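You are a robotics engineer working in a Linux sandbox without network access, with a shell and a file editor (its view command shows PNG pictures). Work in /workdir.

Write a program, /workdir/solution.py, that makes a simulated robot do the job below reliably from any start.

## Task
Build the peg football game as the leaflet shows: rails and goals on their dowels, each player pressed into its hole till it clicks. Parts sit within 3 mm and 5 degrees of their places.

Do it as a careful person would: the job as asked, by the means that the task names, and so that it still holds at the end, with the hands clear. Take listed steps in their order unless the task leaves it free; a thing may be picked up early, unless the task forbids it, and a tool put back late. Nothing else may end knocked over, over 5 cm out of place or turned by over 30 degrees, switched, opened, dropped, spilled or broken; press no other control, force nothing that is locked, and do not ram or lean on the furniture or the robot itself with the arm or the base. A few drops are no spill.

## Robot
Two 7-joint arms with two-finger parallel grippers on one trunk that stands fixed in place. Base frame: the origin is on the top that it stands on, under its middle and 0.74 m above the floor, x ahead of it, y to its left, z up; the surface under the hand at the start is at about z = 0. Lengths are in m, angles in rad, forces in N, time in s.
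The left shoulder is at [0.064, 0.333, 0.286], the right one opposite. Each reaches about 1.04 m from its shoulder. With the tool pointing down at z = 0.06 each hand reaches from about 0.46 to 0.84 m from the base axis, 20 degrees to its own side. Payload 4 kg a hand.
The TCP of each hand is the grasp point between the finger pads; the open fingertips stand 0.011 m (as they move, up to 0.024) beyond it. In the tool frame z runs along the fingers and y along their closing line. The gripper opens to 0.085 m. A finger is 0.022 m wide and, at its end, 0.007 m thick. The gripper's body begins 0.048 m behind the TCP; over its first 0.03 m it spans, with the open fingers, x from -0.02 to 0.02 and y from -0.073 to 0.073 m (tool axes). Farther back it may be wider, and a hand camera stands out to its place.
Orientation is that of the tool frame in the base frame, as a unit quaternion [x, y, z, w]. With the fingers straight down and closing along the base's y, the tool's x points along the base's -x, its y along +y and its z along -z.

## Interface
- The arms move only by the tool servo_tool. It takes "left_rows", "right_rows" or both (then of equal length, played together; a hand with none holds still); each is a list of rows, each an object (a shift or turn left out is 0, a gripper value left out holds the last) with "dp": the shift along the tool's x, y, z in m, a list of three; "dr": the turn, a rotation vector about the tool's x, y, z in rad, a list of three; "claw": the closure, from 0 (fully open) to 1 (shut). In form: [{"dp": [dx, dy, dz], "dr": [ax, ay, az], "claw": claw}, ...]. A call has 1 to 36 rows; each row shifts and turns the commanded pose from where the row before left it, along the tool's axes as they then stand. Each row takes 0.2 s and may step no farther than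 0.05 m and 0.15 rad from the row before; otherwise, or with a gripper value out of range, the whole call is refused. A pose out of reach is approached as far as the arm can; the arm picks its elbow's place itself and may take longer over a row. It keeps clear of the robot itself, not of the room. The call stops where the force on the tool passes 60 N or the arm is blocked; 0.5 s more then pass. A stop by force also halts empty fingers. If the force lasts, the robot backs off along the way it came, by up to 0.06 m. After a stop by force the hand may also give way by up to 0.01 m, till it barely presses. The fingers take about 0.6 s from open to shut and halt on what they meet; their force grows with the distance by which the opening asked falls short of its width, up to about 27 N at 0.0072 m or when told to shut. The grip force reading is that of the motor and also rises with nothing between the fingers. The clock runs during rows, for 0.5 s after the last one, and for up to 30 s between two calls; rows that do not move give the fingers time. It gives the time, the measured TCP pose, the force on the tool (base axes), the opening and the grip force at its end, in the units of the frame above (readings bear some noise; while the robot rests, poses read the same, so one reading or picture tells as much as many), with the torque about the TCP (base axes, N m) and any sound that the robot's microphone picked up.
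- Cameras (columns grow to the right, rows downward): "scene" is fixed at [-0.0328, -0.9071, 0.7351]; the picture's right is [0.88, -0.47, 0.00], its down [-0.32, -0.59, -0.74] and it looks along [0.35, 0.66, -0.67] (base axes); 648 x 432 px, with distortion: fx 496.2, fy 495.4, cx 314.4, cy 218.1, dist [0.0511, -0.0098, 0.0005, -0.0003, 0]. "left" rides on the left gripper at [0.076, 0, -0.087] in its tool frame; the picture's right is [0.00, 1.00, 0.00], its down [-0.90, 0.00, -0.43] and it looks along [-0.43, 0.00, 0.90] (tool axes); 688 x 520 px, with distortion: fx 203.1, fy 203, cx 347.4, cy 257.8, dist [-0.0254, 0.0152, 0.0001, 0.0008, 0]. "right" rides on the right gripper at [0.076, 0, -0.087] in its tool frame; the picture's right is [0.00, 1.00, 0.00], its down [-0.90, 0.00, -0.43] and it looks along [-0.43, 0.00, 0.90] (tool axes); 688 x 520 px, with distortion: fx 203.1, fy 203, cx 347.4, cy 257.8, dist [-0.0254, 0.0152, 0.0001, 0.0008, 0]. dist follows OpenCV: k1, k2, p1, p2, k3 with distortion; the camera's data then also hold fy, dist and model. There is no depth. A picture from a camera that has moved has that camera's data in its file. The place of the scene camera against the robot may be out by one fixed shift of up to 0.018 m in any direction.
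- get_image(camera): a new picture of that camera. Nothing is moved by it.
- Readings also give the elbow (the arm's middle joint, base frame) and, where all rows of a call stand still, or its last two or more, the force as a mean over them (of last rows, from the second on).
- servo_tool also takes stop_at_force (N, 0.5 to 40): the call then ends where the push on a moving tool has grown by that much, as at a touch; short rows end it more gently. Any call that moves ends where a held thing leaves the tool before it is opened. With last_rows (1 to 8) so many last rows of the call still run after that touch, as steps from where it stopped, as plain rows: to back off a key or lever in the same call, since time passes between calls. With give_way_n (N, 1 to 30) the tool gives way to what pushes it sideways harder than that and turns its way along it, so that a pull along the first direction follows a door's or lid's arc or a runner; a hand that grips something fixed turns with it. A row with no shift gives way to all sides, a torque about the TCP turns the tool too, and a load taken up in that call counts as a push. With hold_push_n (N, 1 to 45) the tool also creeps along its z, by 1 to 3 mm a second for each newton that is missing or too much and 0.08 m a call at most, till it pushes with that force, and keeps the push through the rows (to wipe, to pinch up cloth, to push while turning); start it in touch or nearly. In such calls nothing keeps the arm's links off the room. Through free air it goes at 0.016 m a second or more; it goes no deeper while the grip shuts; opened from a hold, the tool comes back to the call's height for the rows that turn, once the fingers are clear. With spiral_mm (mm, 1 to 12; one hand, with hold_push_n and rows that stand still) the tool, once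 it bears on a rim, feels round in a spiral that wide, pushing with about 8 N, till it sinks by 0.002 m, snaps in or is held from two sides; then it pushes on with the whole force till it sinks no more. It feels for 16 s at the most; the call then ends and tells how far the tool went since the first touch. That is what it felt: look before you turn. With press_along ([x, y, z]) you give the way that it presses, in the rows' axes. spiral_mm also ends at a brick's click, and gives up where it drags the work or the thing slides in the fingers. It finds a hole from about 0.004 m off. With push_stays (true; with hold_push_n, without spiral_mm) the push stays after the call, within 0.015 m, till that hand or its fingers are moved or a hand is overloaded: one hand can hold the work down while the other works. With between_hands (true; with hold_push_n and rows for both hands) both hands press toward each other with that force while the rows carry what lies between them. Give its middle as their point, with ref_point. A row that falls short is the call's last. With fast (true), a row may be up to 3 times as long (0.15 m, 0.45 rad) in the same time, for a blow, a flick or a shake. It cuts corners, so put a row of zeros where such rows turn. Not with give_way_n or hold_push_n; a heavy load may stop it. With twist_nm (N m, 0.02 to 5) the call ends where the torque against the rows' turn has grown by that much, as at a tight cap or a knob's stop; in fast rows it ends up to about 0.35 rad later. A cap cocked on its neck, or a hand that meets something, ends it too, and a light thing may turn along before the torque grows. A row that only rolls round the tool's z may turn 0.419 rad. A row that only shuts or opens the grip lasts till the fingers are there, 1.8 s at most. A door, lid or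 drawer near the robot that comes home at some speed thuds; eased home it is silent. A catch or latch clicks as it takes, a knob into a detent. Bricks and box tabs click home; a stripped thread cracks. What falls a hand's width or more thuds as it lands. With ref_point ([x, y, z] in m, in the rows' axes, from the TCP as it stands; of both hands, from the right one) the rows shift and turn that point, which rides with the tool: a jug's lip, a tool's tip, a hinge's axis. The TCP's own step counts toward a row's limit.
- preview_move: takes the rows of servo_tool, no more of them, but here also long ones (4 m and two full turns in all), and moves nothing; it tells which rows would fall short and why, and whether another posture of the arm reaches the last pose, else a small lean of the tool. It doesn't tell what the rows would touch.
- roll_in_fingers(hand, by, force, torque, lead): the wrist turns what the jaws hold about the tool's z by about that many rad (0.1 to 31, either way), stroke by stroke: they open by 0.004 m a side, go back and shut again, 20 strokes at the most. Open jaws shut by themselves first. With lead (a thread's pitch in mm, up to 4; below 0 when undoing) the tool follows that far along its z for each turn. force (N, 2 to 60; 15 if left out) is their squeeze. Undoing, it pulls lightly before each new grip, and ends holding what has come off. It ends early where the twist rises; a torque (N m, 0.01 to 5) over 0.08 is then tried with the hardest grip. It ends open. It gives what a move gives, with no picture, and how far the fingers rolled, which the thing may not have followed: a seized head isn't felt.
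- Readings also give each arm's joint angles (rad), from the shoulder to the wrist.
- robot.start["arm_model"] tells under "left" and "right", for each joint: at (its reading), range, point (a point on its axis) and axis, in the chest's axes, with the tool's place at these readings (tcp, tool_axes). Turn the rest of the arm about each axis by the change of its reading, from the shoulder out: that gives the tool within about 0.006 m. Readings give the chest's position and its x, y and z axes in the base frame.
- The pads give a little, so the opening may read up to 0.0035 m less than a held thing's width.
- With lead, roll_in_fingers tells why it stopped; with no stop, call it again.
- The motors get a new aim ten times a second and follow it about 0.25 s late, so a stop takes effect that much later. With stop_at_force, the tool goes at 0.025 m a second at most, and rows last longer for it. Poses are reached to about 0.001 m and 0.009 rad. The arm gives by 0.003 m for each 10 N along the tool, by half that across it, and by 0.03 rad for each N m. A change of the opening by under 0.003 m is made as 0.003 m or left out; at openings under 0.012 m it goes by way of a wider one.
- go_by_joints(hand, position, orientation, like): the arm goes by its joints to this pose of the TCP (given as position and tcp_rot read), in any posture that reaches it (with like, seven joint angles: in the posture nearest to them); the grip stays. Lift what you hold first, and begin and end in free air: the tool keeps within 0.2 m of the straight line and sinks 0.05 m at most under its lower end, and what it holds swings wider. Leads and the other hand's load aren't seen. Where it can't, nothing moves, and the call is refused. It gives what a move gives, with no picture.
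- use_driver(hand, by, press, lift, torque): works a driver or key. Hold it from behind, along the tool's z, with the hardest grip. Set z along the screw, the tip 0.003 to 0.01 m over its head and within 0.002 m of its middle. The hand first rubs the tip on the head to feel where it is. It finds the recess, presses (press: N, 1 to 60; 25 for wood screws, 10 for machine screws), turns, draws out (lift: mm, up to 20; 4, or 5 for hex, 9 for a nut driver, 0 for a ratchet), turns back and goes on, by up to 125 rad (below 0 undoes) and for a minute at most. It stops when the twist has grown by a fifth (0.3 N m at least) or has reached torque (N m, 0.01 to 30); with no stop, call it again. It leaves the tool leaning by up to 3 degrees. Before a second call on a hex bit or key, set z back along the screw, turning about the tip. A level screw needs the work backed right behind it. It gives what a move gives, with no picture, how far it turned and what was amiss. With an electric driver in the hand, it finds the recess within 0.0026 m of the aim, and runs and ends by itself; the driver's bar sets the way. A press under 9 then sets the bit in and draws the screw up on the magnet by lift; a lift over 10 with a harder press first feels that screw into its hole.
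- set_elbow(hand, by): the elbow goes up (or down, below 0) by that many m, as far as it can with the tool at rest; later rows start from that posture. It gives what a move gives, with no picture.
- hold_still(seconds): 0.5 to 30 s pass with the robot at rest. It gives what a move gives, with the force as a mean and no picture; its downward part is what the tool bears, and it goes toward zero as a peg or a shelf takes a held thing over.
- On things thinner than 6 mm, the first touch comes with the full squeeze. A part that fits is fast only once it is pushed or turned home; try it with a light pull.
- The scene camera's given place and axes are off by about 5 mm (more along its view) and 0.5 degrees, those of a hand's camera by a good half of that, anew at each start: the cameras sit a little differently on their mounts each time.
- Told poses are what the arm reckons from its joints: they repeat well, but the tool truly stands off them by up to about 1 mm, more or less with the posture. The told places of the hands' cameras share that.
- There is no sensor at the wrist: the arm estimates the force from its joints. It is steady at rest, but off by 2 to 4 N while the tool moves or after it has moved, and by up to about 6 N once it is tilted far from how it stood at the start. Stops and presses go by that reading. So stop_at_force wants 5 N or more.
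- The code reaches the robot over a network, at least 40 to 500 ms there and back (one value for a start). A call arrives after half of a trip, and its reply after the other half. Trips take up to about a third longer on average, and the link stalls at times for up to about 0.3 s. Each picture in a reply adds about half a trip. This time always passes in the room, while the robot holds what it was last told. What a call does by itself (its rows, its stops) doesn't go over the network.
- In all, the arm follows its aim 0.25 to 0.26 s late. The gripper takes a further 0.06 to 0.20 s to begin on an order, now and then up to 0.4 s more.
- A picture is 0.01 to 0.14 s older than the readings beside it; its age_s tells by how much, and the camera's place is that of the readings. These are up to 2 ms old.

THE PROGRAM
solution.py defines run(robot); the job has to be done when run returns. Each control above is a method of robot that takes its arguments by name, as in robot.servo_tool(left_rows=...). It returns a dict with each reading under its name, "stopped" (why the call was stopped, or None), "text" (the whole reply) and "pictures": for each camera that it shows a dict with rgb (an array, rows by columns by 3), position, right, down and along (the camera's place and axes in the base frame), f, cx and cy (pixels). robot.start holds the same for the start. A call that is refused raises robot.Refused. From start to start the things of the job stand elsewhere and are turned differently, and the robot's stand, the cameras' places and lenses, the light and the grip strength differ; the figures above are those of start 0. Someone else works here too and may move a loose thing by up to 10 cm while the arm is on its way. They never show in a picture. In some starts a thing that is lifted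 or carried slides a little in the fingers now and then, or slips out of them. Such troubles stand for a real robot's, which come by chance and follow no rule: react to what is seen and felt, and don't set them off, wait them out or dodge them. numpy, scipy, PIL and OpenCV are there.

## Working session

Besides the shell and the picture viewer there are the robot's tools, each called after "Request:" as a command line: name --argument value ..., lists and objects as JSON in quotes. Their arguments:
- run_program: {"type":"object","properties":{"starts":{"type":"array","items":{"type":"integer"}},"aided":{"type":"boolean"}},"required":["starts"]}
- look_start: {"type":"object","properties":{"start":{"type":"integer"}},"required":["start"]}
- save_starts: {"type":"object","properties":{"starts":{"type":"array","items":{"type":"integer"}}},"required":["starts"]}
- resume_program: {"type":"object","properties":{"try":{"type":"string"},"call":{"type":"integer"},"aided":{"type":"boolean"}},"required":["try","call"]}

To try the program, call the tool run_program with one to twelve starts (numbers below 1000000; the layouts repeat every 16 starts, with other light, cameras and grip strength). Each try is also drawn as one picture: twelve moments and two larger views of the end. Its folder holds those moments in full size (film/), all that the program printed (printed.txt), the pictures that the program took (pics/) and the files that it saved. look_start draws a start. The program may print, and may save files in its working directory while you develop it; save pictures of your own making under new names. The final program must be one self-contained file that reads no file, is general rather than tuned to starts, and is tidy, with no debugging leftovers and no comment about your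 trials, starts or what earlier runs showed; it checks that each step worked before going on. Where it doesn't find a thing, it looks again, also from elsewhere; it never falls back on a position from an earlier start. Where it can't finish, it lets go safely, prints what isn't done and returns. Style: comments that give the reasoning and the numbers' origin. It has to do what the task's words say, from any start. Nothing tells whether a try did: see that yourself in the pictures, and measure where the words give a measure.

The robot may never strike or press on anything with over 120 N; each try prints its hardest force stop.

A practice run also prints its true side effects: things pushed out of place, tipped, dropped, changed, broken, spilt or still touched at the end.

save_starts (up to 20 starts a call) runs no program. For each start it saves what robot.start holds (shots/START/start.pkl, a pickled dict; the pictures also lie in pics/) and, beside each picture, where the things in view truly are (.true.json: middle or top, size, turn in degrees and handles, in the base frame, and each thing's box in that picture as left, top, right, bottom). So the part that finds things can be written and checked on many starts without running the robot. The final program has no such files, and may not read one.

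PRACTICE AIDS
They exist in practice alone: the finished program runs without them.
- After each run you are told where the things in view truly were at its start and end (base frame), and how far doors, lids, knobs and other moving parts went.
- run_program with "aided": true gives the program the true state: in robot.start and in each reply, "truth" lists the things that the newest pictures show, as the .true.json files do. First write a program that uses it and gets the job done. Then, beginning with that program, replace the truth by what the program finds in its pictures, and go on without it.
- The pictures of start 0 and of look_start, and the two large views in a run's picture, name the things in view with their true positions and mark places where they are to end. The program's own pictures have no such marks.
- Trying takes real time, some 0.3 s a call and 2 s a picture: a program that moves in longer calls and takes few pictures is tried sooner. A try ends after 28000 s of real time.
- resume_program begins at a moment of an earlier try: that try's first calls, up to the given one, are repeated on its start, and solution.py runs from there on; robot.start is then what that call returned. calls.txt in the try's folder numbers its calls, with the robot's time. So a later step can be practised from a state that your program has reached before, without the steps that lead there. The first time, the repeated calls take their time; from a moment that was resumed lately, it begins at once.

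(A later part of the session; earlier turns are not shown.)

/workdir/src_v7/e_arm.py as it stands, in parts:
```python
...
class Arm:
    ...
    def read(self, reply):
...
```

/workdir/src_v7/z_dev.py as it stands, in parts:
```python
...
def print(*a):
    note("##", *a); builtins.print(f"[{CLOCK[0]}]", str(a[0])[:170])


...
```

View /workdir/v/a.png

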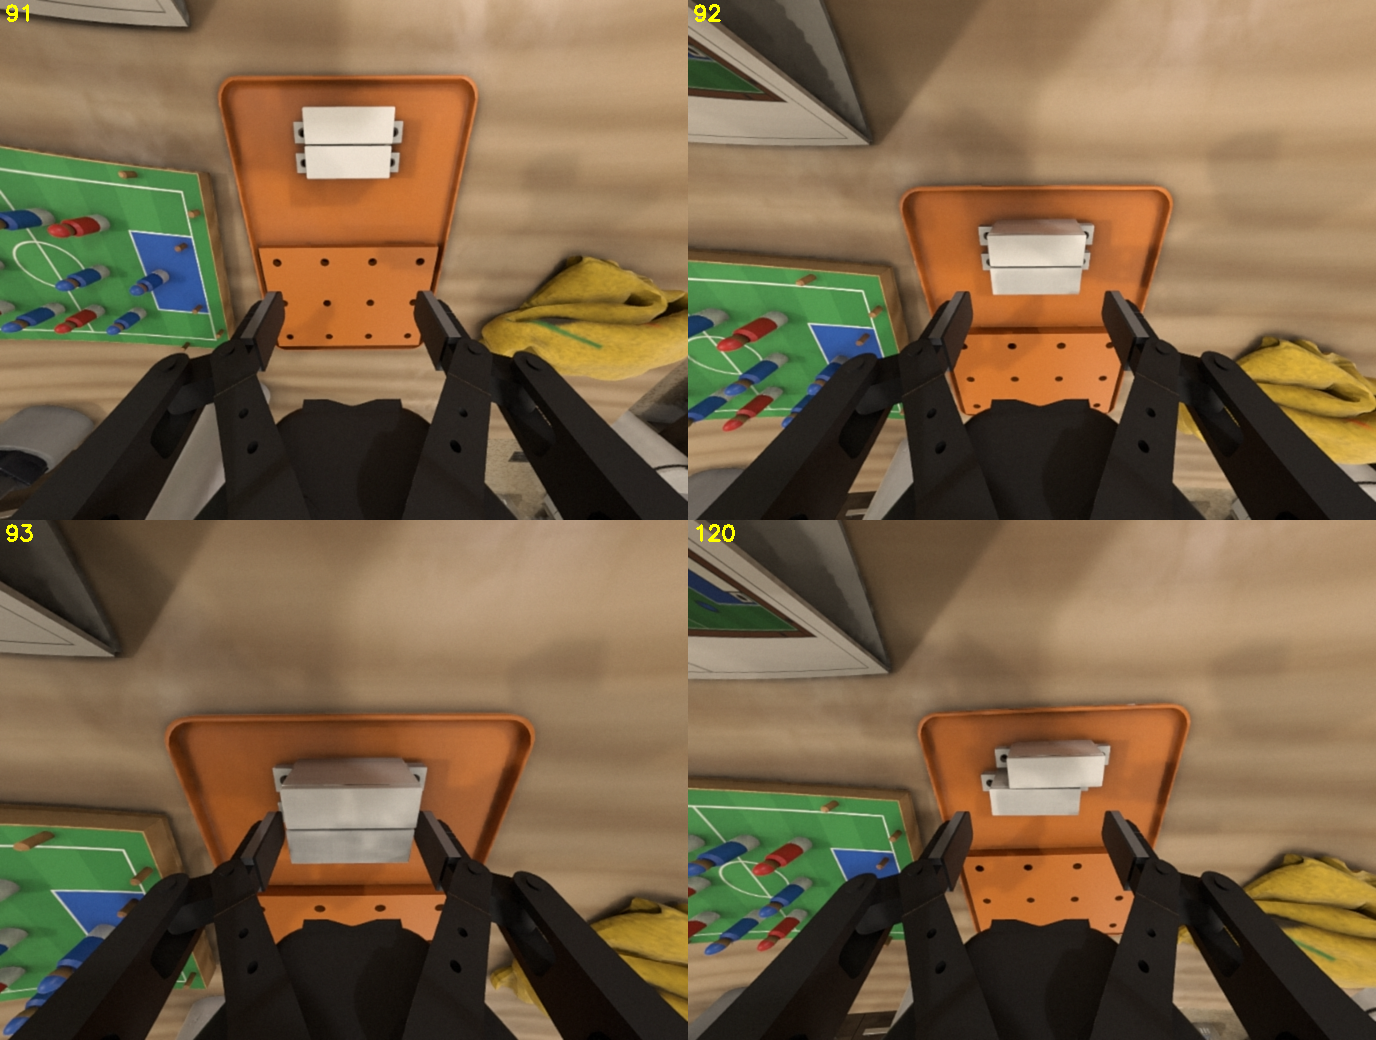

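```bash
cd /workdir && cat src/e_arm.py
```

```text
# ------------------------------------------------------------------------------------------------
# One arm
# ------------------------------------------------------------------------------------------------
UPPER_ARM, FOREARM, WRIST_TO_TCP = 0.4208, 0.3143, 0.3095      # from the arm model's joint axes
ELBOW_UP = [-0.6, 0.2, 0, 1.87, 0, 1.1, 0]                     # either arm's joints where it is parked
CARRY_LEVEL = 0.125        # TCP height at which a held goal or peg passes 15 mm over a seated goal


def angle_about(a, b, axis):
    return np.arctan2(dot(np.cross(a, b), axis), dot(a, b))


def heading_and_tilt(tool):
    """Splits a tool's orientation into its camera's heading and its tilt from straight down."""
    heading = yaw_of(tool @ DOWN)
    return heading, turn_of(tool @ DOWN @ flat(0, 0, 0, -heading))


def rows_between(start, poses):
    rows = []
    for T in poses:
        step, start = inv(start) @ T, T
        rows.append({"dp": step[:3, 3].tolist(), "dr": turn_of(step).tolist()})
    return rows


class Arm:
    def __init__(self, robot, name):
        self.robot, self.name = robot, name
        model = robot.start["arm_model"][name]
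        self.shoulder = np.append(model["point"][0][:2], model["point"][1][2]) + robot.start["chest position"]
        self.roll_sense = np.sign(np.dot(model["axis"][6], model["tool_axes"][2]))
        self.mount, self.calibrated = np.eye(4), False
        self.clicked = self.barred = False
        self.read(robot.start)
        self.aim = self.tool        # rows are steps from the commanded pose, so it is tracked here

    def read(self, reply):
        self.tool = pose(reply[self.name + "_position"], Rotation.from_quat(reply[self.name + "_tcp_rot"]).as_rotvec())
        self.gap = reply[self.name + "_finger_gap"]
        self.force = np.array(reply[self.name + "_contact_force"])
        self.joints = reply[self.name + "_joint angles"]
        self.roll = self.roll_sense * self.joints[6]
        self.clicked |= any(sound in str(reply.get("heard")) for sound in ("snap", "click"))
        self.reply = reply  #DEV

    def view_of(self, picture):
        return View(picture, self.mount, self.tool, self.gap)

    def look(self):
        return self.view_of(self.robot.get_image(camera=self.name)["pictures"][self.name])

    # ---- what the arm can reach ----

    def posture(self, tools):
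        """Shoulder-to-wrist distance and the three wrist angles for tool poses, with the elbow up."""
        y, z = tools[..., :3, 1], tools[..., :3, 2]
        out = tools[..., :3, 3] - WRIST_TO_TCP * z - self.shoulder
        span, ahead = norm(out), unit(out)
        side = unit(np.cross(UP, ahead))
        c = np.clip((UPPER_ARM ** 2 + span ** 2 - FOREARM ** 2) / (2 * UPPER_ARM * span), -1, 1)[..., None]
        forearm = unit(out - UPPER_ARM * (c * ahead + np.sqrt(1 - c * c) * np.cross(ahead, side)))
        hinge = unit(np.cross(forearm, z))
        return span, angle_about(side, hinge, forearm), angle_about(forearm, z, hinge), angle_about(hinge, -y, z)

    def strain(self, tools):
        """0 for easy poses, 1 near a limit and steeply more beyond it. The elbow's range allows a
        span of 0.244 to 0.735 m; the wrist flips when straight, bends to 2.04 and rolls to 3.05.
        The forearm meets the other arm when the wrist comes within 0.16 m of that arm's foot."""
        span, twist, bend, roll = self.posture(tools)
        across = norm((tools[..., :3, 3] - WRIST_TO_TCP * tools[..., :3, 2] - self.shoulder * (1, -1, 1))[..., :2])
        limits = ((span, 0.28, 0.255), (span, 0.68, 0.72), (bend, 0.3, 0.12), (bend, 1.8, 1.98),
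                  (np.abs(twist), 1.1, 1.7), (np.abs(roll), 2.6, 2.92), (across, 0.2, 0.178))
        return sum(np.maximum((value - easy) / (hard - easy), 0) ** 4 for value, easy, hard in limits)

    def raised(self, tools, level):
        """Poses lifted to a level, or higher where the wrist would come too near the shoulder."""
        tools = np.array(tools)
        out = tools[..., :3, 3] - WRIST_TO_TCP * tools[..., :3, 2] - self.shoulder
        lack = 0.265 ** 2 - dot(out[..., :2], out[..., :2])
        clear = (lack > 0) * np.maximum(np.sqrt(np.abs(lack)) - out[..., 2], 0)
        tools[..., 2, 3] += np.maximum(level - tools[..., 2, 3], clear)
        return tools

    def route(self, start, goal, roll, level=CARRY_LEVEL):
        """Poses that lead up to a level, across and down to the goal, and the wrist's roll there.
        The way bends round the arm's own foot, and the wrist turns the way its joint allows."""
        a, b = self.raised(start, level), self.raised(goal, level)
        (heading_a, tilt_a), (heading_b, tilt_b) = heading_and_tilt(a), heading_and_tilt(b)
        out_a, out_b = a[:3, 3] - self.shoulder, b[:3, 3] - self.shoulder
        ways = []
        for turn in wrap(heading_b - heading_a) + 2 * np.pi * np.array([0, -1, 1]):
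            count = int(max(norm(out_b - out_a) / 0.04, np.hypot(turn, norm(tilt_b - tilt_a)) / 0.135)) + 1
            way = []
            for t in np.arange(count + 1) / count:
                out = out_a + t * (out_b - out_a)
                least = min(0.27, (1 - t) * norm(out_a[:2]) + t * norm(out_b[:2]))
                out[:2] *= max(1, least / norm(out[:2]))
                tool = pose(self.shoulder + out, tilt_a + t * (tilt_b - tilt_a)) @ hand_at((0, 0, 0), heading_a + t * turn)
                way.append(self.raised(tool, level))
            rolls = np.unwrap(np.append(roll, self.posture(np.array(way))[3]))
            ways.append((abs(rolls[-1]), way, rolls[-1]))
        _, way, roll = min(ways, key=lambda w: w[0])
        return way + [goal], roll

    def can_follow(self, goals):
        """Asks the robot whether the routes through these poses are in reach and clear of itself."""
        poses, roll = [self.aim], self.roll
        for goal in goals:
            way, roll = self.route(poses[-1], goal, roll)
            poses += way[:-2:4] + way[-2:]
        if len(poses) > 37:
            poses = [poses[i] for i in np.linspace(0, len(poses) - 1, 37).round().astype(int)]
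        reply = self.robot.preview_move(**{self.name + "_rows": rows_between(self.aim, poses[1:])})
        note("preview", reply["text"][:300]) if "fall short" in reply["text"] else None  #DEV
        return "fall short" not in reply["text"]

    # ---- moving ----

    def play(self, poses, step=0.045, gap=None, **options):
        """Moves through the poses in rows of at most `step` and 0.14 rad. Returns why it stopped, if it did."""
        fine = [self.aim]
        for T in poses:
            start, move = fine[-1], inv(fine[-1]) @ T
            count = int(np.ceil(max(norm(move[:3, 3]) / step, norm(turn_of(move)) / 0.14) - 1e-6))
            fine += [start @ pose(t * move[:3, 3], t * turn_of(move)) for t in np.linspace(0, 1, count + 1)[1:]]
        rows = rows_between(self.aim, fine[1:]) or [{}]
        if gap is not None:
            rows[0]["claw"] = float(np.clip(1 - gap / FULL_GAP, 0, 1))
        for first in range(0, len(rows), 36):
            reply = self.robot.servo_tool(**{self.name + "_rows": rows[first:first + 36]}, **options)
            self.read(reply)
            self.barred = "out of reach" in reply["text"]
            stopped = reply["stopped"] or self.barred and "the pose is out of reach"
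            if stopped:
                note("stopped", stopped[:200], reply.get("heard"), reply["text"][:200] * (not reply["stopped"])) if "stop_at_force" not in options or "force on the tool changed" not in stopped else None  #DEV
                self.aim = self.tool
                return stopped
        self.aim = fine[-1]
        return None

    def go(self, poses, **options):
        """A move through free air, which has to arrive. After a miss the next rows count from where
        the tool stands, so the last pose is asked for once more."""
        for way in (poses, poses[-1:]):
            stopped = self.play(way, **options)
            if stopped:
                raise Trouble(f"the {self.name} hand was stopped: {stopped}")
            if norm(self.tool[:3, 3] - self.aim[:3, 3]) < 12 * MM:
                return
            self.aim = self.tool
        raise Trouble(f"the {self.name} hand did not arrive")

    def lower(self, goal):
        """A short way down where something may be in the way. 8 N is twice the force reading's error."""
        self.go([goal], step=0.005, stop_at_force=8)

    def travel(self, goal, level=CARRY_LEVEL, **options):
        self.go(self.route(self.aim, goal, self.roll, level)[0], **options)

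    def rise(self, height, **options):
        self.go([shifted(self.aim, height * UP)], **options)

    def settle(self, goal, points, within=0.55 * MM):
        """Brings points that ride on the tool to where the goal has them. Each aim is met with a
        fresh error of about 0.5 mm and 0.3 degrees, so only half of a small miss is asked for again."""
        for _ in range(5):
            miss = norm((apply(goal, points) - apply(self.tool, points)) * (1, 1, 0.4)).max()
            if miss < within:
                break
            rest = inv(self.tool) @ goal
            share = 1.0 if miss > 1.5 * MM else 0.5
            self.go([self.aim @ pose(share * rest[:3, 3], share * turn_of(rest))])
        note("settled", (miss / MM).round(2)) if miss > 1.2 * MM else None  #DEV

    def set_gap(self, gap):
        self.play([], gap=gap)

    def push_down(self, distance, force, step=1.2 * MM):
        """Goes down till the push has grown by `force`; tells whether it did. At 6 mm/s the arm's
        lag of 0.25 s adds about 4 N."""
        return self.play([shifted(self.aim, -distance * UP)], step=step, stop_at_force=force) is not None

    def press_straight(self, goal, force, depth):
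        """Presses down in steps of 2 mm (5 N) till it clicks, the push reaches `force` or the tool
        is `depth` above the goal. The loaded arm bends sideways, which would cock a peg by several
        degrees and jam it, so each step also steers back over the goal."""
        for step in range(25):
            if self.clicked or self.force[2] > force or self.tool[2, 3] < goal[2, 3] + depth:
                break
            drift = (goal[:3, 3] - self.tool[:3, 3]) * (1, 1, 0)
            down = 2 * MM * (norm(drift) < 1.5 * MM or step % 3 == 2)
            if self.play([shifted(self.aim, 0.7 * drift - down * UP)]):
                break
            trace.append(((self.tool[:3, 3] - goal[:3, 3]) / MM).round(1).tolist() + [self.force[2]])  #DEV
        note("press", len(trace), trace[-2:], self.clicked); trace.clear()  #DEV

    def let_go(self, opening):
        """The arm is unloaded first, or it would spring down as the fingers open."""
        self.go([shifted(self.aim, self.tool[:3, 3] - self.aim[:3, 3])])
        self.set_gap(opening)

    def feel_for_hole(self):
        """Lets the robot spiral on the rim until the part sinks."""
        down = (self.tool[:3, :3].T @ -UP).tolist()
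        self.read(self.robot.servo_tool(**{self.name + "_rows": [{}] * 3}, hold_push_n=8, spiral_mm=3, press_along=down))
        self.aim = self.tool
        note("spiral", self.reply["stopped"], self.reply.get("heard"))  #DEV

    def back_off(self):
        """From the edge of its reach, the way up and toward its own side is nearly always open."""
        if self.barred:
            aside = np.clip(self.shoulder[1] - self.tool[1, 3], -0.06, 0.06)
            self.play([shifted(self.aim, (0, aside, 0.05))], step=0.01, stop_at_force=8)

    @property
    def wound_up(self):
        """Work close to its foot can leave the shoulder turned round, where its joints soon run out."""
        return abs(self.joints[0]) > 2 or self.joints[1] < -0.1

    def park(self):
        """Waits high on its own side, 35 degrees outward, where the other arm never has to go."""
        outward = 0.6 * np.sign(self.shoulder[1])
        spot = hand_at(self.shoulder + (0.34 * np.cos(outward), 0.34 * np.sin(outward), -0.03), outward)
        if self.wound_up:
            self.play(self.route(self.aim, spot, self.roll, 0.18)[0])
        elif norm((self.tool - spot)[:3, 3]) > 0.02:
            self.travel(spot, level=0.18)
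        if self.wound_up and self.tool[2, 3] > 0.17:
            self.read(self.robot.go_by_joints(hand=self.name, position=spot[:3, 3].tolist(), like=ELBOW_UP,
                                              orientation=Rotation.from_matrix(spot[:3, :3]).as_quat().tolist()))
            self.aim = self.tool
            note("unwound", self.joints)  #DEV
```

```bash
cd /workdir && cat > x18.py <<'E'
import glob,re,ast
for d in sorted(glob.glob('keep/01[5-9]*')+glob.glob('keep/02*')):
    F=[];st=[]
    try: L=open(d+'/notes.txt').read().splitlines()
    except: continue
    for l in L:
        m=re.search(r'\] press (\d+) (\[.*\]) (\w+)',l)
        if m:
            tr=ast.literal_eval(m[2])
            F.append(f"{max([t[3] for t in tr] or [0]):.0f}{'' if m[3]=='True' else '-'}")
        if 'passed its limit' in l: st.append(l[:20]+re.search(r'limit at (\d+)',l)[1])
    print(d[5:],' '.join(F),st)
E
python3 x18.py
```

```text
015_start40 17 10 9 16 12 20 11 12 14 12 16 12 []
015_start41 16 11 10 13 []
015_start43 13 16 16 13 18 15 7 8 7 8 12 8 []
015_start45 13 12 12 10 12 12 13 15 18 17 20 18- 18 []
015_start46 12 22 17 21- 17 []
015_start47 13 11 17- 14 12 []
015_start48 9 16 13 12 12 17 10 12 17 9 15 12 []
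016_start0 9 18 21 20 15 15 26- 20 []
016_start1 12 22- 20 16 10 18 16 14 20 18 []
016_start10 20 24 12 11 17 8 12 21 19 []
016_start11 18- 12 18- 20 15 20- 17 18- 23 18- 16 9 19- 39 10 []
016_start13 20 13 15 12 15 11 12 11 []
016_start2 12 8 10 18 8 13 17 11 10 []
016_start3 20 22 11 16 19 13 17 18 []
016_start4 13 12 12 13 20 8 8 13 17 []
016_start5 18 14 10 16 9 12 18 19- 17 7 []
016_start6 7 17 20 8 9 20 10 13 []
016_start7 13 9 10 11 17 15 14 8 18 []
016_start9 11 18- 10 19- 18 11 17 10 19 18- 11 []
017_start0 8 20- 17 15 14 16 11 11 10 10 14 17 []
017_start1 12 22- 20 18 17 9 19 10- 9 18 17 12 17 []
017_start12 17 17 16 11 18- 24 13 9 14 15 16- 29 0- 0- 17 18- 17 []
017_start2 13 7 18 29- 0- 9 10 19 21 16 13 10 13 10 []
017_start3 20 21 15 11 18 16 15 11 11 11 18 ['[1049 1406s p217] st65']
017_start5 15 18 16 11 15- 16- 0- 8 15 15 14 20- 17 7 15 []
017_start7 11 9 17- 23 10 11 18- -3- 17 6 0- -1- 6 10 16 18- 19 []
017_start9 10 19- 14 9 18 10 17 14 13 14 21 13 10 []
018_start52 20 9 12 11 16 13 14 10 12 25 14 18 []
018_start53 11 14 11 14 10 13 14 15 12 15 20 14 []
018_start54 16 15 13 13 8 12 10 14 14 10 16 12 []
018_start55 7 10 8 11 14 16 16 18 19- 13 19- 22 19 19- 19 []
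018_start56 13 8 14 10 23 15 20 17 16 14 11 15 []
018_start57 22 22- 20 14 14 16 14 20 9 22- 13 19 17 12 []
018_start58 13 10 14 18 23 15 14 16 16 20 12 15 []
018_start59 21 18 13 9 7 14 20 23- 17 22- 14 14 21 15 []
018_start60 14 13 16 25 21 13 20 18 14 20 18 18 []
018_start61 15 17 16 15 19 15 14 6 22 7 22 9 []
018_start62 20- 24 20- 14 12 19- 19 22- 17 16 18 8 17 22- 29 15 11 []
018_start63 11 18 21 11 10 15 20 18 16 9 12 15 []
019_start64 8 17 10 20- 18 8 18 18 11 20- 22 19 16 10 []
019_start65 21 14 18 23 18 18 18 16 14 17 12 14 []
019_start66 12 14 18 12 15 12 12 14 15 11 17 12 []
019_start67 14 11 13 15 20 10 15 10 18 11 15 11 []
019_start68 8 19 16 6 15 18 12 16 20- 22 11 20- 28 15 []
019_start69 10 18 10 15 8 19 15 14 13 9 20 17 []
019_start70 10 20- 20 13 10 14 18 19- 23 10 20- 25 10 20 13 []
019_start71 15 8 14 9 22 12 16 8 16 11 13 21 []
019_start72 14 12 10 9 14 11 11 10 10 19- 13 18- 17 19 []
019_start73 11 18 13 14 18- 20 8 10 11 19 18- 16 20- 23 17 []
019_start74 16 20 19 20 15 21 14 16 19 20 17- 18 10 []
019_start75 7 16 12 16 15 11 9 12 11 10 10 19 []
023_start76 20- 23 10 10 19 20- 16 13 13 14 19 17 19 19- 18 []
023_start77 11 8 11 6 12 14 16 8 11 9 13 16 []
023_start78 15 14 16 18 10 15 12 24- 18 11 17 19 []
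023_start79 8 21- 17 14 20- 18 14 10 14 18 14 13 19- 18 18 []
023_start81 12 12 18 12 11 16 15 18 10 13 18 11 []
023_start83 8 11 18 15 10 14 9 17 13 11 10 10 []
023_start85 7 14 17 18 10 10 10 11 12 15 9 17 []
023_start90 11 17 22 16 11 18 21- 22 12 18- 21 13 8 10 ['[242 360s p51] stopp60']
023_start91 13 10 11 27- 23 24- 20 12 14 12 21 13 13 13 []
```

```bash
cd /workdir && cat src/g_scene.py
```

```text
# ------------------------------------------------------------------------------------------------
# What is known of the things on the table
# ------------------------------------------------------------------------------------------------
def calibrate(views, boards):
    """The camera's place on its mount, from the pitch's lines in pictures of several poses; also the
    board's pose and the lines' miss in pixels. The mount's spread is that of the data sheet."""
    marks = []
    for view, board in zip(views, boards):
        points = apply(board, PITCH.points)
        good, uv, n = find_lines(view, points, PITCH.along @ board[:3, :3].T, 2 * MM)
        good &= view.sees(points) & (np.abs(dot(view.project(points) - uv, n)) < 0.9)
        marks.append((view, PITCH.points[good], uv[good], n[good]))

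    def board_at(x):
        return flat(boards[0][0, 3] + x[6], boards[0][1, 3] + x[7], BOARD_TOP + x[8], yaw_of(boards[0]) + x[9])

    def misses(x):
        mount = pose(x[:3], x[3:6])
        return np.concatenate([dot(view.project(apply(board_at(x), points), view.told @ mount) - uv, n)
                               for view, points, uv, n in marks] + [x[:3] / 0.003, x[3:6] / 0.005, [x[8] / 0.0002]])

    best = least_squares(misses, np.zeros(10), loss="soft_l1", f_scale=0.3, x_scale=1e-3)
    note("mount", best.x[:3] / MM, np.degrees(best.x[3:6]), best.x[8] / MM, np.percentile(np.abs(best.fun), [50, 90]))  #DEV
    return pose(best.x[:3], best.x[3:6]), board_at(best.x), np.percentile(np.abs(best.fun), 90)


class Part:
    """A loose part and its pose when last seen. A stray one is not where and as it was laid out."""

    def __init__(self, shape, T):
        self.shape, self.T = shape, T
        self.stray = False
        self.faced = shape.sort != "goal"       # whether it is known which way round it stands
        self.grip = self.held = None            # in the hand: the grip, and its pose in the tool's frame

    @property
    def middle(self):
        return apply(self.T, self.shape.height / 2 * UP)

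    @property
    def balls(self):
        return balls_of(self.shape, self.T)

    def shows(self, view, best):
        """Whether a fit in a picture is of this part. A rail that was pushed along itself still fits with
        its long edges, but not with its holes. Those of a fallen one may be out of sight, or lit from below."""
        return best.share > 0.6 and (self.shape.sort != "rail" or self.stray or has_holes(view, self.shape, best.T))

    def update(self, T, view):
        """Takes over a new measure, turned like the last one unless the picture shows a goal's net.
        Beyond 0.2 m a goal's posts are too few pixels wide to be sure."""
        turns = [0, np.pi] if self.shape.sort == "goal" else self.shape.turns
        self.T = max((T @ flat(0, 0, 0, turn) for turn in turns), key=lambda turned: turned[:3, 0] @ self.T[:3, 0])
        if self.shape.sort == "goal":
            turned, near = facing(view, self.T), norm(view.eye - T[:3, 3]) < 0.2
            if turned is not None and (near or not self.faced):
                self.T, self.faced = turned, near


class Place:
    """A place on the board, as a pose in the board's frame."""

    def __init__(self, shape, x, y, turn):
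        self.shape, self.seat = shape, flat(x * MM, y * MM, 0, turn)
        self.name = f"the {shape.name} at ({x:g}, {y:g}) mm on the board"
        self.filled = False                     # a part has been put there
        self.clicked = False
        self.done = False                       # it is known to sit home


class Scene:
    def __init__(self):
        self.board = None
        self.steps = [[Place(SHAPES[name], *spot) for spot in spots] for name, spots in STEPS]
        self.places = sum(self.steps, [])
        self.loose = []                         # the one seen longest ago first
        self.homes = []                         # shapes and poses of the parts as they were laid out
        self.trays = {}                         # measured only once a part has strayed
        self.tried = []                         # where parts were reached for, and with what grip

    def parts(self, shape):
        return [part for part in self.loose if part.shape is shape]

    def wanted(self, shape):
        return sum(place.shape is shape and not place.filled for place in self.places)

    def missing(self, shape):
        return self.wanted(shape) - len(self.parts(shape))

    def tries(self, part, grip=None):
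        """How often a part was reached for where it lies now; with a grip, how often with its kind."""
        return sum(norm(middle - part.middle) < 0.01 and (grip is None or kind == grip.kind) for middle, kind in self.tried)

    def add(self, shape, T, views):
        """Notes a part that was seen. With one too many, the oldest sighting is of a part that has moved."""
        known = [part for part in self.parts(shape) if norm(part.T[:3, 3] - T[:3, 3]) < shape.apart]
        part = known[0] if known else Part(shape, T)
        for view in views:
            part.update(T, view)
        self.loose = [other for other in self.loose if other is not part] + [part]
        if self.missing(shape) < 0:
            self.loose.remove(self.parts(shape)[0])
        if not known and sum(home is shape for home, _ in self.homes) < self.wanted(shape):
            self.homes.append((shape, part.T))
        note("found", shape.name, T[:3, 3] / MM, round(np.degrees(yaw_of(part.T))), round(np.degrees(tilt_of(part.T)))) if not known else None  #DEV

    def take_stock(self, views, shapes):
        """Notes the loose parts that stand upright beside the board."""
        for shape in filter(self.wanted, shapes):
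            for T in find_standing(views, shape):
                clear = all(spaces(balls_of(shape, T), part.balls).min() > -2 * MM for part in self.loose if part.stray)
                if clear and not over_block(self.board, BOARD_HALF + 0.01, T[:3, 3]):
                    self.add(shape, T, views)

    def things(self, sort):
        """Shapes and poses of the known parts of a sort, loose or seated."""
        return ([(part.shape, part.T) for part in self.loose if part.shape.sort == sort]
                + [(place.shape, self.board @ place.seat) for place in self.places if place.filled and place.shape.sort == sort])

    def forget_moved(self, views, shapes):
        """Forgets the parts that two near pictures do not show where they were."""
        for part in [part for part in self.loose if part.shape in shapes]:
            fits = [(view, fit([view], part.shape, part.T, resting(part.shape, part.T, MM, MM), (2.5, 1.5)))
                    for view in views if norm(view.eye[:2] - part.middle[:2]) < 0.2]
            shown = [part.shows(view, best) for view, best in fits if best.count > 30]
            if len(shown) > 1 and not any(shown):
                note("forgot", part.shape.name, part.T[:3, 3] / MM, [round(best.share, 2) for _, best in fits])  #DEV
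                self.loose.remove(part)

    def note_strays(self, views, shapes):
        """Notes the parts that lie in any way. The longest are looked for first, as a short rail would
        fit on them too. Returns the spots where something seems to lie that wants a closer look."""
        snapshot(self, views, shapes)  #DEV
        self.forget_moved(views, shapes)
        hints = []
        for shape in sorted(shapes, key=lambda shape: -shape.lever):
            for _ in range(self.missing(shape)):
                best = find_fallen([view.without(self.things(shape.sort)) for view in views], shape, self.balls())
                note("fallen?", shape.name, *([round(best.share, 2), best.count, best.T[:3, 3] / MM, round(np.degrees(yaw_of(best.T))), round(np.degrees(tilt_of(best.T)))] if best else []))  #DEV
                if best is None or best.share < shape.sure:
                    hints += [best.T[:3, 3]] if best else []
                    break
                part = Part(shape, shape.right_way_up(best.T))
                # Overviews tell a height to 2 mm; it cannot lie lower than on the ground, unless its peg is in a hole.
                sunk = self.room().ground(part.balls[:, :3], -3 * MM) + part.balls[:, 3] - part.balls[:, 2]
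                most = 0 if shape.sort == "player" and upright(part.T) else 3 * MM
                part.T, part.stray = shifted(part.T, np.clip(sunk.max(), 0, most) * UP), True
                for view in views:
                    part.update(part.T, view)
                self.loose.append(part)
        return hints

    def note_trays(self, views):
        for colour in TRAYS:
            # The rails are nearly orange.
            tray = find_tray([view.without(self.things("rail")) for view in views], colour)
            if tray:
                self.trays[colour] = tray

    def balls(self, *but):
        """The parts, and the bare dowels of the places, as obstacles; but not those that are named."""
        balls = [part.balls for part in self.loose if part not in but]
        for place in self.places:
            seat = self.board @ place.seat
            if place.filled and place not in but:
                balls.append(balls_of(place.shape, seat))
            elif place.shape.sort != "player" and place not in but:
                balls.append(np.column_stack([apply(seat, place.shape.joints + 7 * MM * UP), [3 * MM] * 2]))
        return np.concatenate(balls)

    def rack(self):
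        """The pose of the rack's top and its half sizes, from where the players stood; if all were seen."""
        spots = [T[:2, 3] / MM for shape, T in self.homes if shape.sort == "player"]
        if len(spots) < sum(place.shape.sort == "player" for place in self.places):
            return []
        middle, size, degrees = cv2.minAreaRect(np.float32(spots))
        return [(flat(*np.array(middle) * MM, RACK_TOP, np.radians(degrees)), np.array(size) * MM / 2 + RACK_RIM)]

    def room(self, *but):
        # The stand is behind the board and the trays; what was dropped later tells nothing of it.
        edge = apply(self.board, corners([(np.append(-BOARD_HALF, 0), np.append(BOARD_HALF, 0))]))[:, 0].max()
        farthest = max([edge + 0.01] + [balls_of(*home)[:, 0].max() for home in self.homes])
        trays = list(self.trays.values())
        balls = np.concatenate([self.balls(*but)] + [rim_balls(*tray) for tray in trays])
        return Room([(self.board, BOARD_HALF)] + self.rack() + trays, balls, farthest)

    def stops(self, part):
        """Free and level poses in which to set a part down for a while. A player stands on its peg or lies,
        on the bare spots of the pitch; the others go on the emptied rack or where one was laid out."""
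        shape, headings = part.shape, [flat(0, 0, 0, heading) for heading in np.radians(np.arange(0, 360, 30))]
        lying = pose((shape.height / 3, 0, shape.boxes[..., 0].max()), (0, -np.pi / 2, 0))
        if shape.sort == "player":
            stances = [pose(ENGAGE * UP)] + [heading @ lying for heading in headings]
            stops = [self.board @ flat(x * MM, side * y * MM, 0) @ T for T in stances
                     for x, y in ((-125, 70), (0, 86), (125, 70)) for side in (-1, 1)]
        else:
            stances = [np.eye(4)]
            if shape.sort == "goal":
                stances += [lying, lying @ flat(0, 0, 0, np.pi), pose(shape.height * UP) @ DOWN]
            stops = [top @ flat(shift, shift, 0) @ heading @ T for top, _ in self.rack()
                     for shift in (0, 0.025, -0.025) for heading in headings for T in stances]
            stops += [T for home, T in self.homes if home is shape]
            stops = [T for T in stops if not over_block(self.board, BOARD_HALF + 0.02, balls_of(shape, T)[:, :3]).any()]
        others = self.balls(part)
        return [T for T in stops if spaces(balls_of(shape, T), others).min() > 12 * MM
                and not (upright(part.T) and norm(T[:2, 3] - part.T[:2, 3]) < 0.02)]


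# ------------------------------------------------------------------------------------------------
# Ways for a part: to its place, or first to where it can be taken with another grip
# ------------------------------------------------------------------------------------------------
DETOUR = 4.0                                    # cost of one more grip
PUSH_LEANS = np.radians([0, 15, -15, 30, -30])


class Way:
    """The pose to which a held part goes next, and the cost from there to the end. It is either put
    in a `place`, or set down, or taken over by a `taker`: the other hand, its grip and its way."""

    def __init__(self, cost, T, place=None, taker=None):
        self.cost, self.T, self.place, self.taker = cost, T, place, taker


def straight_ways(scene, arms, place):
    """For each hand and grip that can put a part in a place, the way there."""
    room, ways = scene.room(place, *[part for part in scene.parts(place.shape) if part.stray]), {}
    for arm, grip in itertools.product(arms, GRIPS[place.shape]):
        if grip.seats:
            (cost,), (seat,) = best_turns(arm, grip, room, place.shape, [scene.board @ place.seat])
            ways[arm, grip] = Way(cost, seat, place)
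    return ways


def ways_by_stops(scene, arms, part, ways=None):
    """These ways and those that lead to them by up to three stops; without any, just the ways to an upright stop."""
    stops, room = scene.stops(part), scene.room(part)
    if not stops:
        return {}
    table = {hold: best_turns(*hold, room, part.shape, stops) for hold in itertools.product(arms, GRIPS[part.shape])}
    if ways is None:
        return {hold: Way(costs[i], turned[i]) for hold, (costs, turned) in table.items()
                for i in [np.argmin(np.where(upright(turned), costs, np.inf))] if upright(turned[i])}
    ways = dict(ways)
    for _ in range(3):
        onward = np.min([np.where(grip.suits(turned), costs + grip.cost + ways[arm, grip].cost, np.inf)
                         for (arm, grip), (costs, turned) in table.items() if (arm, grip) in ways], 0)
        for hold, (costs, turned) in table.items():
            totals = costs + onward + DETOUR
            if hold not in ways or totals.min() < ways[hold].cost:
                ways[hold] = Way(totals.min(), turned[totals.argmin()])
    return ways


def ways_by_hand_over(arms, shape, ways):
    """For a rail on its side, which one hand alone cannot turn up: it is held between the shoulders,
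    rolled by 45 degrees, so that the other hand comes in from the other side by as much. The hands
    are 44 mm thick; they keep 55 mm apart, with their cameras turned away from each other."""
    found = {}
    for giver, taker in (arms, arms[::-1]):
        meeting = flat(0.36, 0, 0.17, 0 if giver.shoulder[1] > 0 else np.pi) @ pose(turn=(np.pi / 4, 0, 0))
        offers = [(way.cost + grip.cost + taker.strain(meeting @ turn @ grip.tool), turn @ grip.tool, grip, way)
                  for (arm, grip), way in ways.items() if arm is taker and grip.seats and way.cost < np.inf
                  for turn in (flat(0, 0, 0, turn) for turn in shape.turns)]
        for grip in GRIPS[shape]:
            fitting = [(cost, other, way, tool @ inv(other.tool)) for cost, tool, other, way in offers
                       for apart in [tool[0, 3] - grip.tool[0, 3]]
                       if abs(apart) > 54 * MM and apart * tool[0, 0] > 0 > apart * grip.tool[0, 0]
                       and apart * tool[0, 2] < 1e-6 and apart * grip.tool[0, 2] > -1e-6]
            if fitting and not grip.seats:
                cost, other, way, turn = min(fitting, key=lambda offer: offer[0])
                cost += giver.strain(meeting @ grip.tool) + DETOUR
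                found[giver, grip] = Way(cost, meeting, taker=(taker, other, turn, way))
    return found


def pushes(part, room, yaw):
    """Ways to put the flat back of the shut fingers 14 mm behind a part, 4 mm over its underside, to
    push it toward `yaw`. Beside a wall they have to keep off its middle line."""
    frame = flat(*part.middle[:2], 0, yaw)
    (x, y, z), radius = apply(inv(frame), part.balls[:, :3]).T, part.balls[:, 3]
    for aside in np.array([0, -4, 4, -8, 8]) * MM:
        rear = np.where(np.abs(y - aside) < FINGER_HALF + radius + 3 * MM, x - radius, np.inf)
        spot = frame @ pose((rear.min() - 21 * MM, aside, 0))
        spot[2, 3] = max((z - radius)[rear < rear.min() + 6 * MM].min(), room.ground(spot[:3, 3], 0)) + 4 * MM
        for heading, lean in itertools.product((-np.pi / 2, np.pi / 2), PUSH_LEANS):
            yield Push(part, spot @ flat(0, 0, 0, heading), lean, yaw, abs(aside) / (4 * MM), on_top=False)


def drags(part, yaw):
    """Ways to set the shut fingertips lengthwise on a part, as their rubber holds better than the ground.
    A goal would topple, and a player would roll unless it is drawn along itself."""
    sort = part.shape.sort
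    along = part.T[:2, 0 if sort == "rail" else 2]
    heading = np.arctan2(along[1], along[0])
    if sort == "rail" or sort == "player" and abs(np.sin(heading - yaw)) < 0.3:
        low, high = part.shape.boxes[0 if sort == "rail" else 1]
        top = apply(part.T, (low + high) / 2) + UP / np.abs(2 * part.T[2, :3] / (high - low)).max()
        for aside, turn, lean in itertools.product((0, -4 * MM, 4 * MM), (0, np.pi), PUSH_LEANS):
            spot = flat(*top, heading + turn) @ pose((-np.sign(lean) * FINGER_HALF, aside, 0))
            yield Push(part, spot, lean, yaw, 0.5 + abs(aside) / (2 * MM), on_top=True)


def shoves(scene, arms, part, ways):
    """For a part that lies too close to something for a grip: the pushes along its own axes and the
    board's that slide it to where one of the ways can begin. Each is a hand, a push and its way."""
    shape, room = part.shape, scene.room(part)

    def ground_and_space(T):
        space = beyond_boxes(apply(inv(T), room.balls[:, :3]), shape.boxes) - room.balls[:, 3]
        return room.ground(balls_of(shape, T)[:, :3], 3 * MM), space.min(initial=0)

    def slides_to(T, before=ground_and_space(part.T)):
        ground, space = ground_and_space(T)
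        return np.abs(ground - before[0]).max() < TRAY_FLOOR + MM and space > before[1] - 2.5 * MM

    level_axis = max(part.T[:2, :3].T, key=norm)
    for yaw in np.add.outer([np.arctan2(*level_axis[::-1]), yaw_of(scene.board)], np.arange(4) * np.pi / 2).flat:
        path = np.array([shifted(part.T, distance * flat(0, 0, 0, yaw)[:3, 0]) for distance in steps(0, 240, 5) * MM])
        poses = list(itertools.takewhile(slides_to, path[:-3]))[3::3]
        onward = np.min([best_turns(arm, grip, room, shape, poses, taking=True)[0] + grip.cost + way.cost
                         for (arm, grip), way in ways.items()], 0) if poses else [np.inf]
        if min(onward) == np.inf:
            continue
        for arm, push in itertools.product(arms, [*pushes(part, room, yaw), *drags(part, yaw)]):
            # From behind, the fingers go one step farther than the part, which they do not touch at first.
            first = 1 if push.on_top else 2
            ends = path[::3][:first + len(poses)]
            costs = np.maximum.accumulate(pose_costs(arm, room, ends @ push.tool, 0))[first:]
            costs += onward + np.arange(len(poses)) / 6
            yield arm, push, Way(costs.min() + DETOUR, ends[first + costs.argmin()])
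```

```bash
cd /workdir && cat src/f_plan.py
```

```text
# ------------------------------------------------------------------------------------------------
# Grips, and the room they need
# ------------------------------------------------------------------------------------------------
CAMERA_AHEAD = 76 * MM
BULK = np.array([[(0.02, -0.046, -0.125), (0.1, 0.046, -0.072)],           # the camera,
                 [(-0.038, -0.038, -0.142), (0.038, 0.038, -0.08)],        # the gripper's base,
                 [(-0.046, -0.046, -0.33), (0.046, 0.046, -0.142)]])       # the wrist
LEANS = np.radians([0, 8, 15, 22, 30, -10, -20, -30])      # an upright tool cannot work near its shoulder
IMPOSSIBLE = 30.0                                          # cost above which a pose is not used
PADS_GIVE = 3.5 * MM                                       # the opening may read this much under a width


def corners(boxes):
    picks = np.array([(i, j, k) for i in (0, 1) for j in (0, 1) for k in (0, 1)])
    return np.concatenate([np.where(picks, hi, lo) for lo, hi in boxes])


def beyond_boxes(points, boxes):
    """How far each point is from the nearest of the boxes; below 0 inside one."""
    outside = np.maximum(boxes[:, 0] - points[:, None], points[:, None] - boxes[:, 1])
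    return (norm(np.maximum(outside, 0)) + np.minimum(outside.max(-1), 0)).min(1)


def over_block(T, half, points):
    return np.all(np.abs(apply(inv(T), points)[..., :2]) < half, -1)


class Grip:
    """The tool's pose in a part's frame, for a part that lies with the z of the frame `lying` up.
    The pads' middle line goes through `middle`, and their lowest corner reaches `depth` below it.
    `opening` is the gap on the way in and out. Sizes are given in mm."""

    def __init__(self, middle, depth, width, opening, heading, lean, cost=0.0, lying=np.eye(4)):
        self.width, self.opening, self.cost = width * MM, opening * MM, cost
        along = (depth * MM - FINGER_HALF * abs(np.sin(lean))) / np.cos(lean)
        self.tool = (shifted(lying, np.array(middle) * MM) @ hand_at((0, 0, 0), heading, lean)
                     @ pose((0, 0, along - tip_reach(self.width))))
        self.up, self.seats = lying[:3, 2], upright(lying)
        self.kind = middle, width, self.seats

    def suits(self, T):
        return T[..., 2, :3] @ self.up > 0.7


class Push(Grip):
    """The shut fingertips at a spot, behind a part or on top of it, to slide the part toward `yaw`."""

    def __init__(self, part, spot, lean, yaw, cost, on_top):
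        super().__init__((0, 0, 0), 0, 0, 0, 0, lean, cost, inv(part.T) @ spot)
        self.on_top, self.kind = on_top, (round(yaw / (np.pi / 4)) % 8, on_top)


def seating_grips(shape):
    """Grips on an upright part. They leave 4 mm for slip before the fingers land on the board or a goal's tabs."""
    if shape.sort == "player":
        # A hand that leans the other way sees a player too nearly from above to measure it.
        return [Grip((0, 0, 13), 9, 15, 30, 0, lean) for lean in LEANS if lean >= 0]
    if shape.sort == "goal":
        return [Grip((0, 0, 30), 16, 64, opening, heading, lean, 0.3 * (heading == 0) + (80 - opening) / 8)
                for heading in (0, np.pi) for lean in LEANS for opening in (80, 72)]
    # A rail is best taken in its middle, but a seated goal bars the middle of an end rail. Off its
    # middle a rail droops unless the pads cover its whole height.
    return [Grip((x, 0, 13), depth, 14, opening, 0, lean, abs(x) / 60 + 8 * (abs(x) > 70) + (9 - depth) / 4 + (28 - opening) / 8)
            for x in (0, -30, 30, -55, 55, -62, 62, -70, 70, -95, 95) for lean in LEANS for opening in (28, 20)
            for depth in ((9, 3) if abs(x) <= 30 else (9,))]


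def rescue_grips(shape):
    """Grips on a fallen part; they end 2 to 3 mm above the ground. To stand a player or a goal up, the
    tool takes it leaning toward its top, and leans the other way by the rest of the quarter turn."""
    plain = [(heading, lean) for heading in (0, np.pi) for lean in np.radians([0, 20, -20])]
    tipping = [way for lean in np.radians([27, 35, 45, 55, 63]) for way in ((0, lean), (np.pi, -lean))]
    on_back = pose(turn=(0, -np.pi / 2, 0))
    if shape.sort == "player":
        # By its body; else, where that lies against something, by its head or its peg.
        return ([Grip((0, 0, z), 5.2, 15, opening, *way, abs(z - 10) / 5 + (28 - opening) / 6, on_back)
                 for z in (10, 4, 16) for opening in (28, 21) for way in tipping + plain]
                + [Grip((0, 0, z), 5.2, width, width + 8, *way, 4, on_back)
                   for z, width in ((33, 11.2), (-12, 8)) for way in plain])
    if shape.sort == "goal":
        # One that stands on its roof is lifted by a side wall; to lay it down, the fingers slant in under its tabs.
        on_roof, slanting = pose(turn=(0, np.pi, 0)), pose(turn=(0, -3 * np.pi / 4, 0))
        holds = [(26, 8, way, on_back) for way in tipping + plain] + [(35.5, -8, (h, 0), slanting) for h in (0, np.pi)]
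        return ([Grip((0, 0, z), depth, 64, opening, *way, (80 - opening) / 8, flat(0, 0, 0, side) @ lying)
                 for side in (0, np.pi) for opening in (80, 72) for z, depth, way, lying in holds]
                + [Grip((0, y, 0), 12, 22, 36, heading + np.pi / 2, lean, 0, on_roof)
                   for y in (-30, 30) for heading, lean in plain])
    return [Grip((x, 0, 10), depth, 20, opening, *way, abs(x) / 40 + (4 - depth) / 2 + (34 - opening) / 8,
                 pose(turn=(-np.pi / 2, 0, 0)))
            for x in (0, -30, 30, -60, 60, -90, 90) for depth in (4, 0) for opening in (34, 26) for way in plain]


GRIPS = {shape: seating_grips(shape) + rescue_grips(shape) for shape in SHAPES.values()}


class Room:
    """What the hand has to keep clear of: the table, the blocks on it (the pose of each top and its
    half sizes), the parts (as balls), the mast at the origin, and the leaflet's stand, which leans
    back by 30 degrees from just behind the farthest part."""

    def __init__(self, blocks, balls, farthest):
        self.blocks, self.balls, self.farthest = blocks, balls, farthest

    def ground(self, points, margin):
        return np.max([T[2, 3] * over_block(T, half + margin, points) for T, half in self.blocks], 0)

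    def beyond_stand(self, points):
        return (points[..., 0] - np.tan(np.pi / 6) * points[..., 2]).max(-1) - self.farthest

    def swerved(self, way, load):
        """A way shifted along x where a long load (points in the tool's frame) would swing into the stand,
        or into the mast or the arms' feet, which reach to x = 0.11 m. Its ends stay where they are."""
        points = apply_each(np.array(way), load)
        near, far = (np.maximum(depth - np.maximum(np.linspace(depth[0], depth[-1], len(way)), 0), 0)
                     for depth in (0.125 - points[..., 0].min(1), self.beyond_stand(points) + 0.015))
        return [shifted(tool, (x, 0, 0)) for tool, x in zip(way, near - far)]

    def crowding(self, tools, gap):
        """0 for poses with 6 mm to spare all round, 2 at 2 mm, and steeply more when nearer. Each pad
        shuts by up to 8 mm, and would pinch what stands in that way along with the part."""
        boxes = np.concatenate([hand_boxes(gap, 8 * MM), BULK])
        outline = apply_each(tools, corners(boxes))
        beyond = self.beyond_stand(outline)
        cost = 3 * ramp(beyond, -0.03, 0.0) ** 2 + 300 * np.maximum(beyond, 0)
        cost += 3 * np.maximum(1 - (norm(outline[..., :2]).min(1) - 0.04) / 0.03, 0) ** 2
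        height = (outline[..., 2] - self.ground(outline, 1.5 * MM)).min(1)
        cost += 2 * np.maximum(1 - height / (2 * MM), 0) ** 4
        local = (self.balls[:, :3] - tools[:, None, :3, 3]) @ tools[:, :3, :3]
        i, j = np.nonzero((np.abs(local[..., :2]) < (0.12, 0.11)).all(-1) & (local[..., 2] < 0.04))
        spare = np.ones(len(tools))
        np.minimum.at(spare, i, beyond_boxes(local[i, j], boxes) - self.balls[j, 3])
        return cost + 2 * np.maximum((6 * MM - spare) / (4 * MM), 0) ** 4


def pose_costs(arm, room, tools, gap):
    """Cost of working at each pose, coming straight down to it from the carrying level."""
    tools = np.array(tools)
    cost = np.maximum(arm.strain(tools), arm.strain(arm.raised(tools, CARRY_LEVEL)))
    tilt = np.arccos(np.clip(-tools[:, 2, 2], -1, 1))
    cost += 0.04 * arm.posture(tools)[3] ** 2 + 2 * tilt ** 2 + 2 * tilt ** 8
    in_reach = cost < IMPOSSIBLE
    if in_reach.any():
        cost[in_reach] += np.maximum(*(room.crowding(pose(z * UP) @ tools[in_reach], gap) for z in (0, 0.015)))
    return np.where(cost < IMPOSSIBLE, cost, np.inf)


def best_turns(arm, grip, room, shape, poses, taking=False):
    """For each pose of a part, the easiest for a grip of the turns that leave it the same: the costs
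    and the turned poses. An upright part can be set down with any grip; else the grip has to suit."""
    turned = np.array(poses)[:, None] @ np.array([flat(0, 0, 0, turn) for turn in shape.turns])
    upward = turned[..., 2, :3] @ grip.up
    valid = (upward > upward.max(1, keepdims=True) - 0.02) & (grip.suits(turned) | upright(turned) & (not taking))
    costs = np.full(valid.shape, np.inf)
    costs[valid] = pose_costs(arm, room, turned[valid] @ grip.tool, grip.opening)
    return costs.min(1), turned[np.arange(len(turned)), costs.argmin(1)]
```

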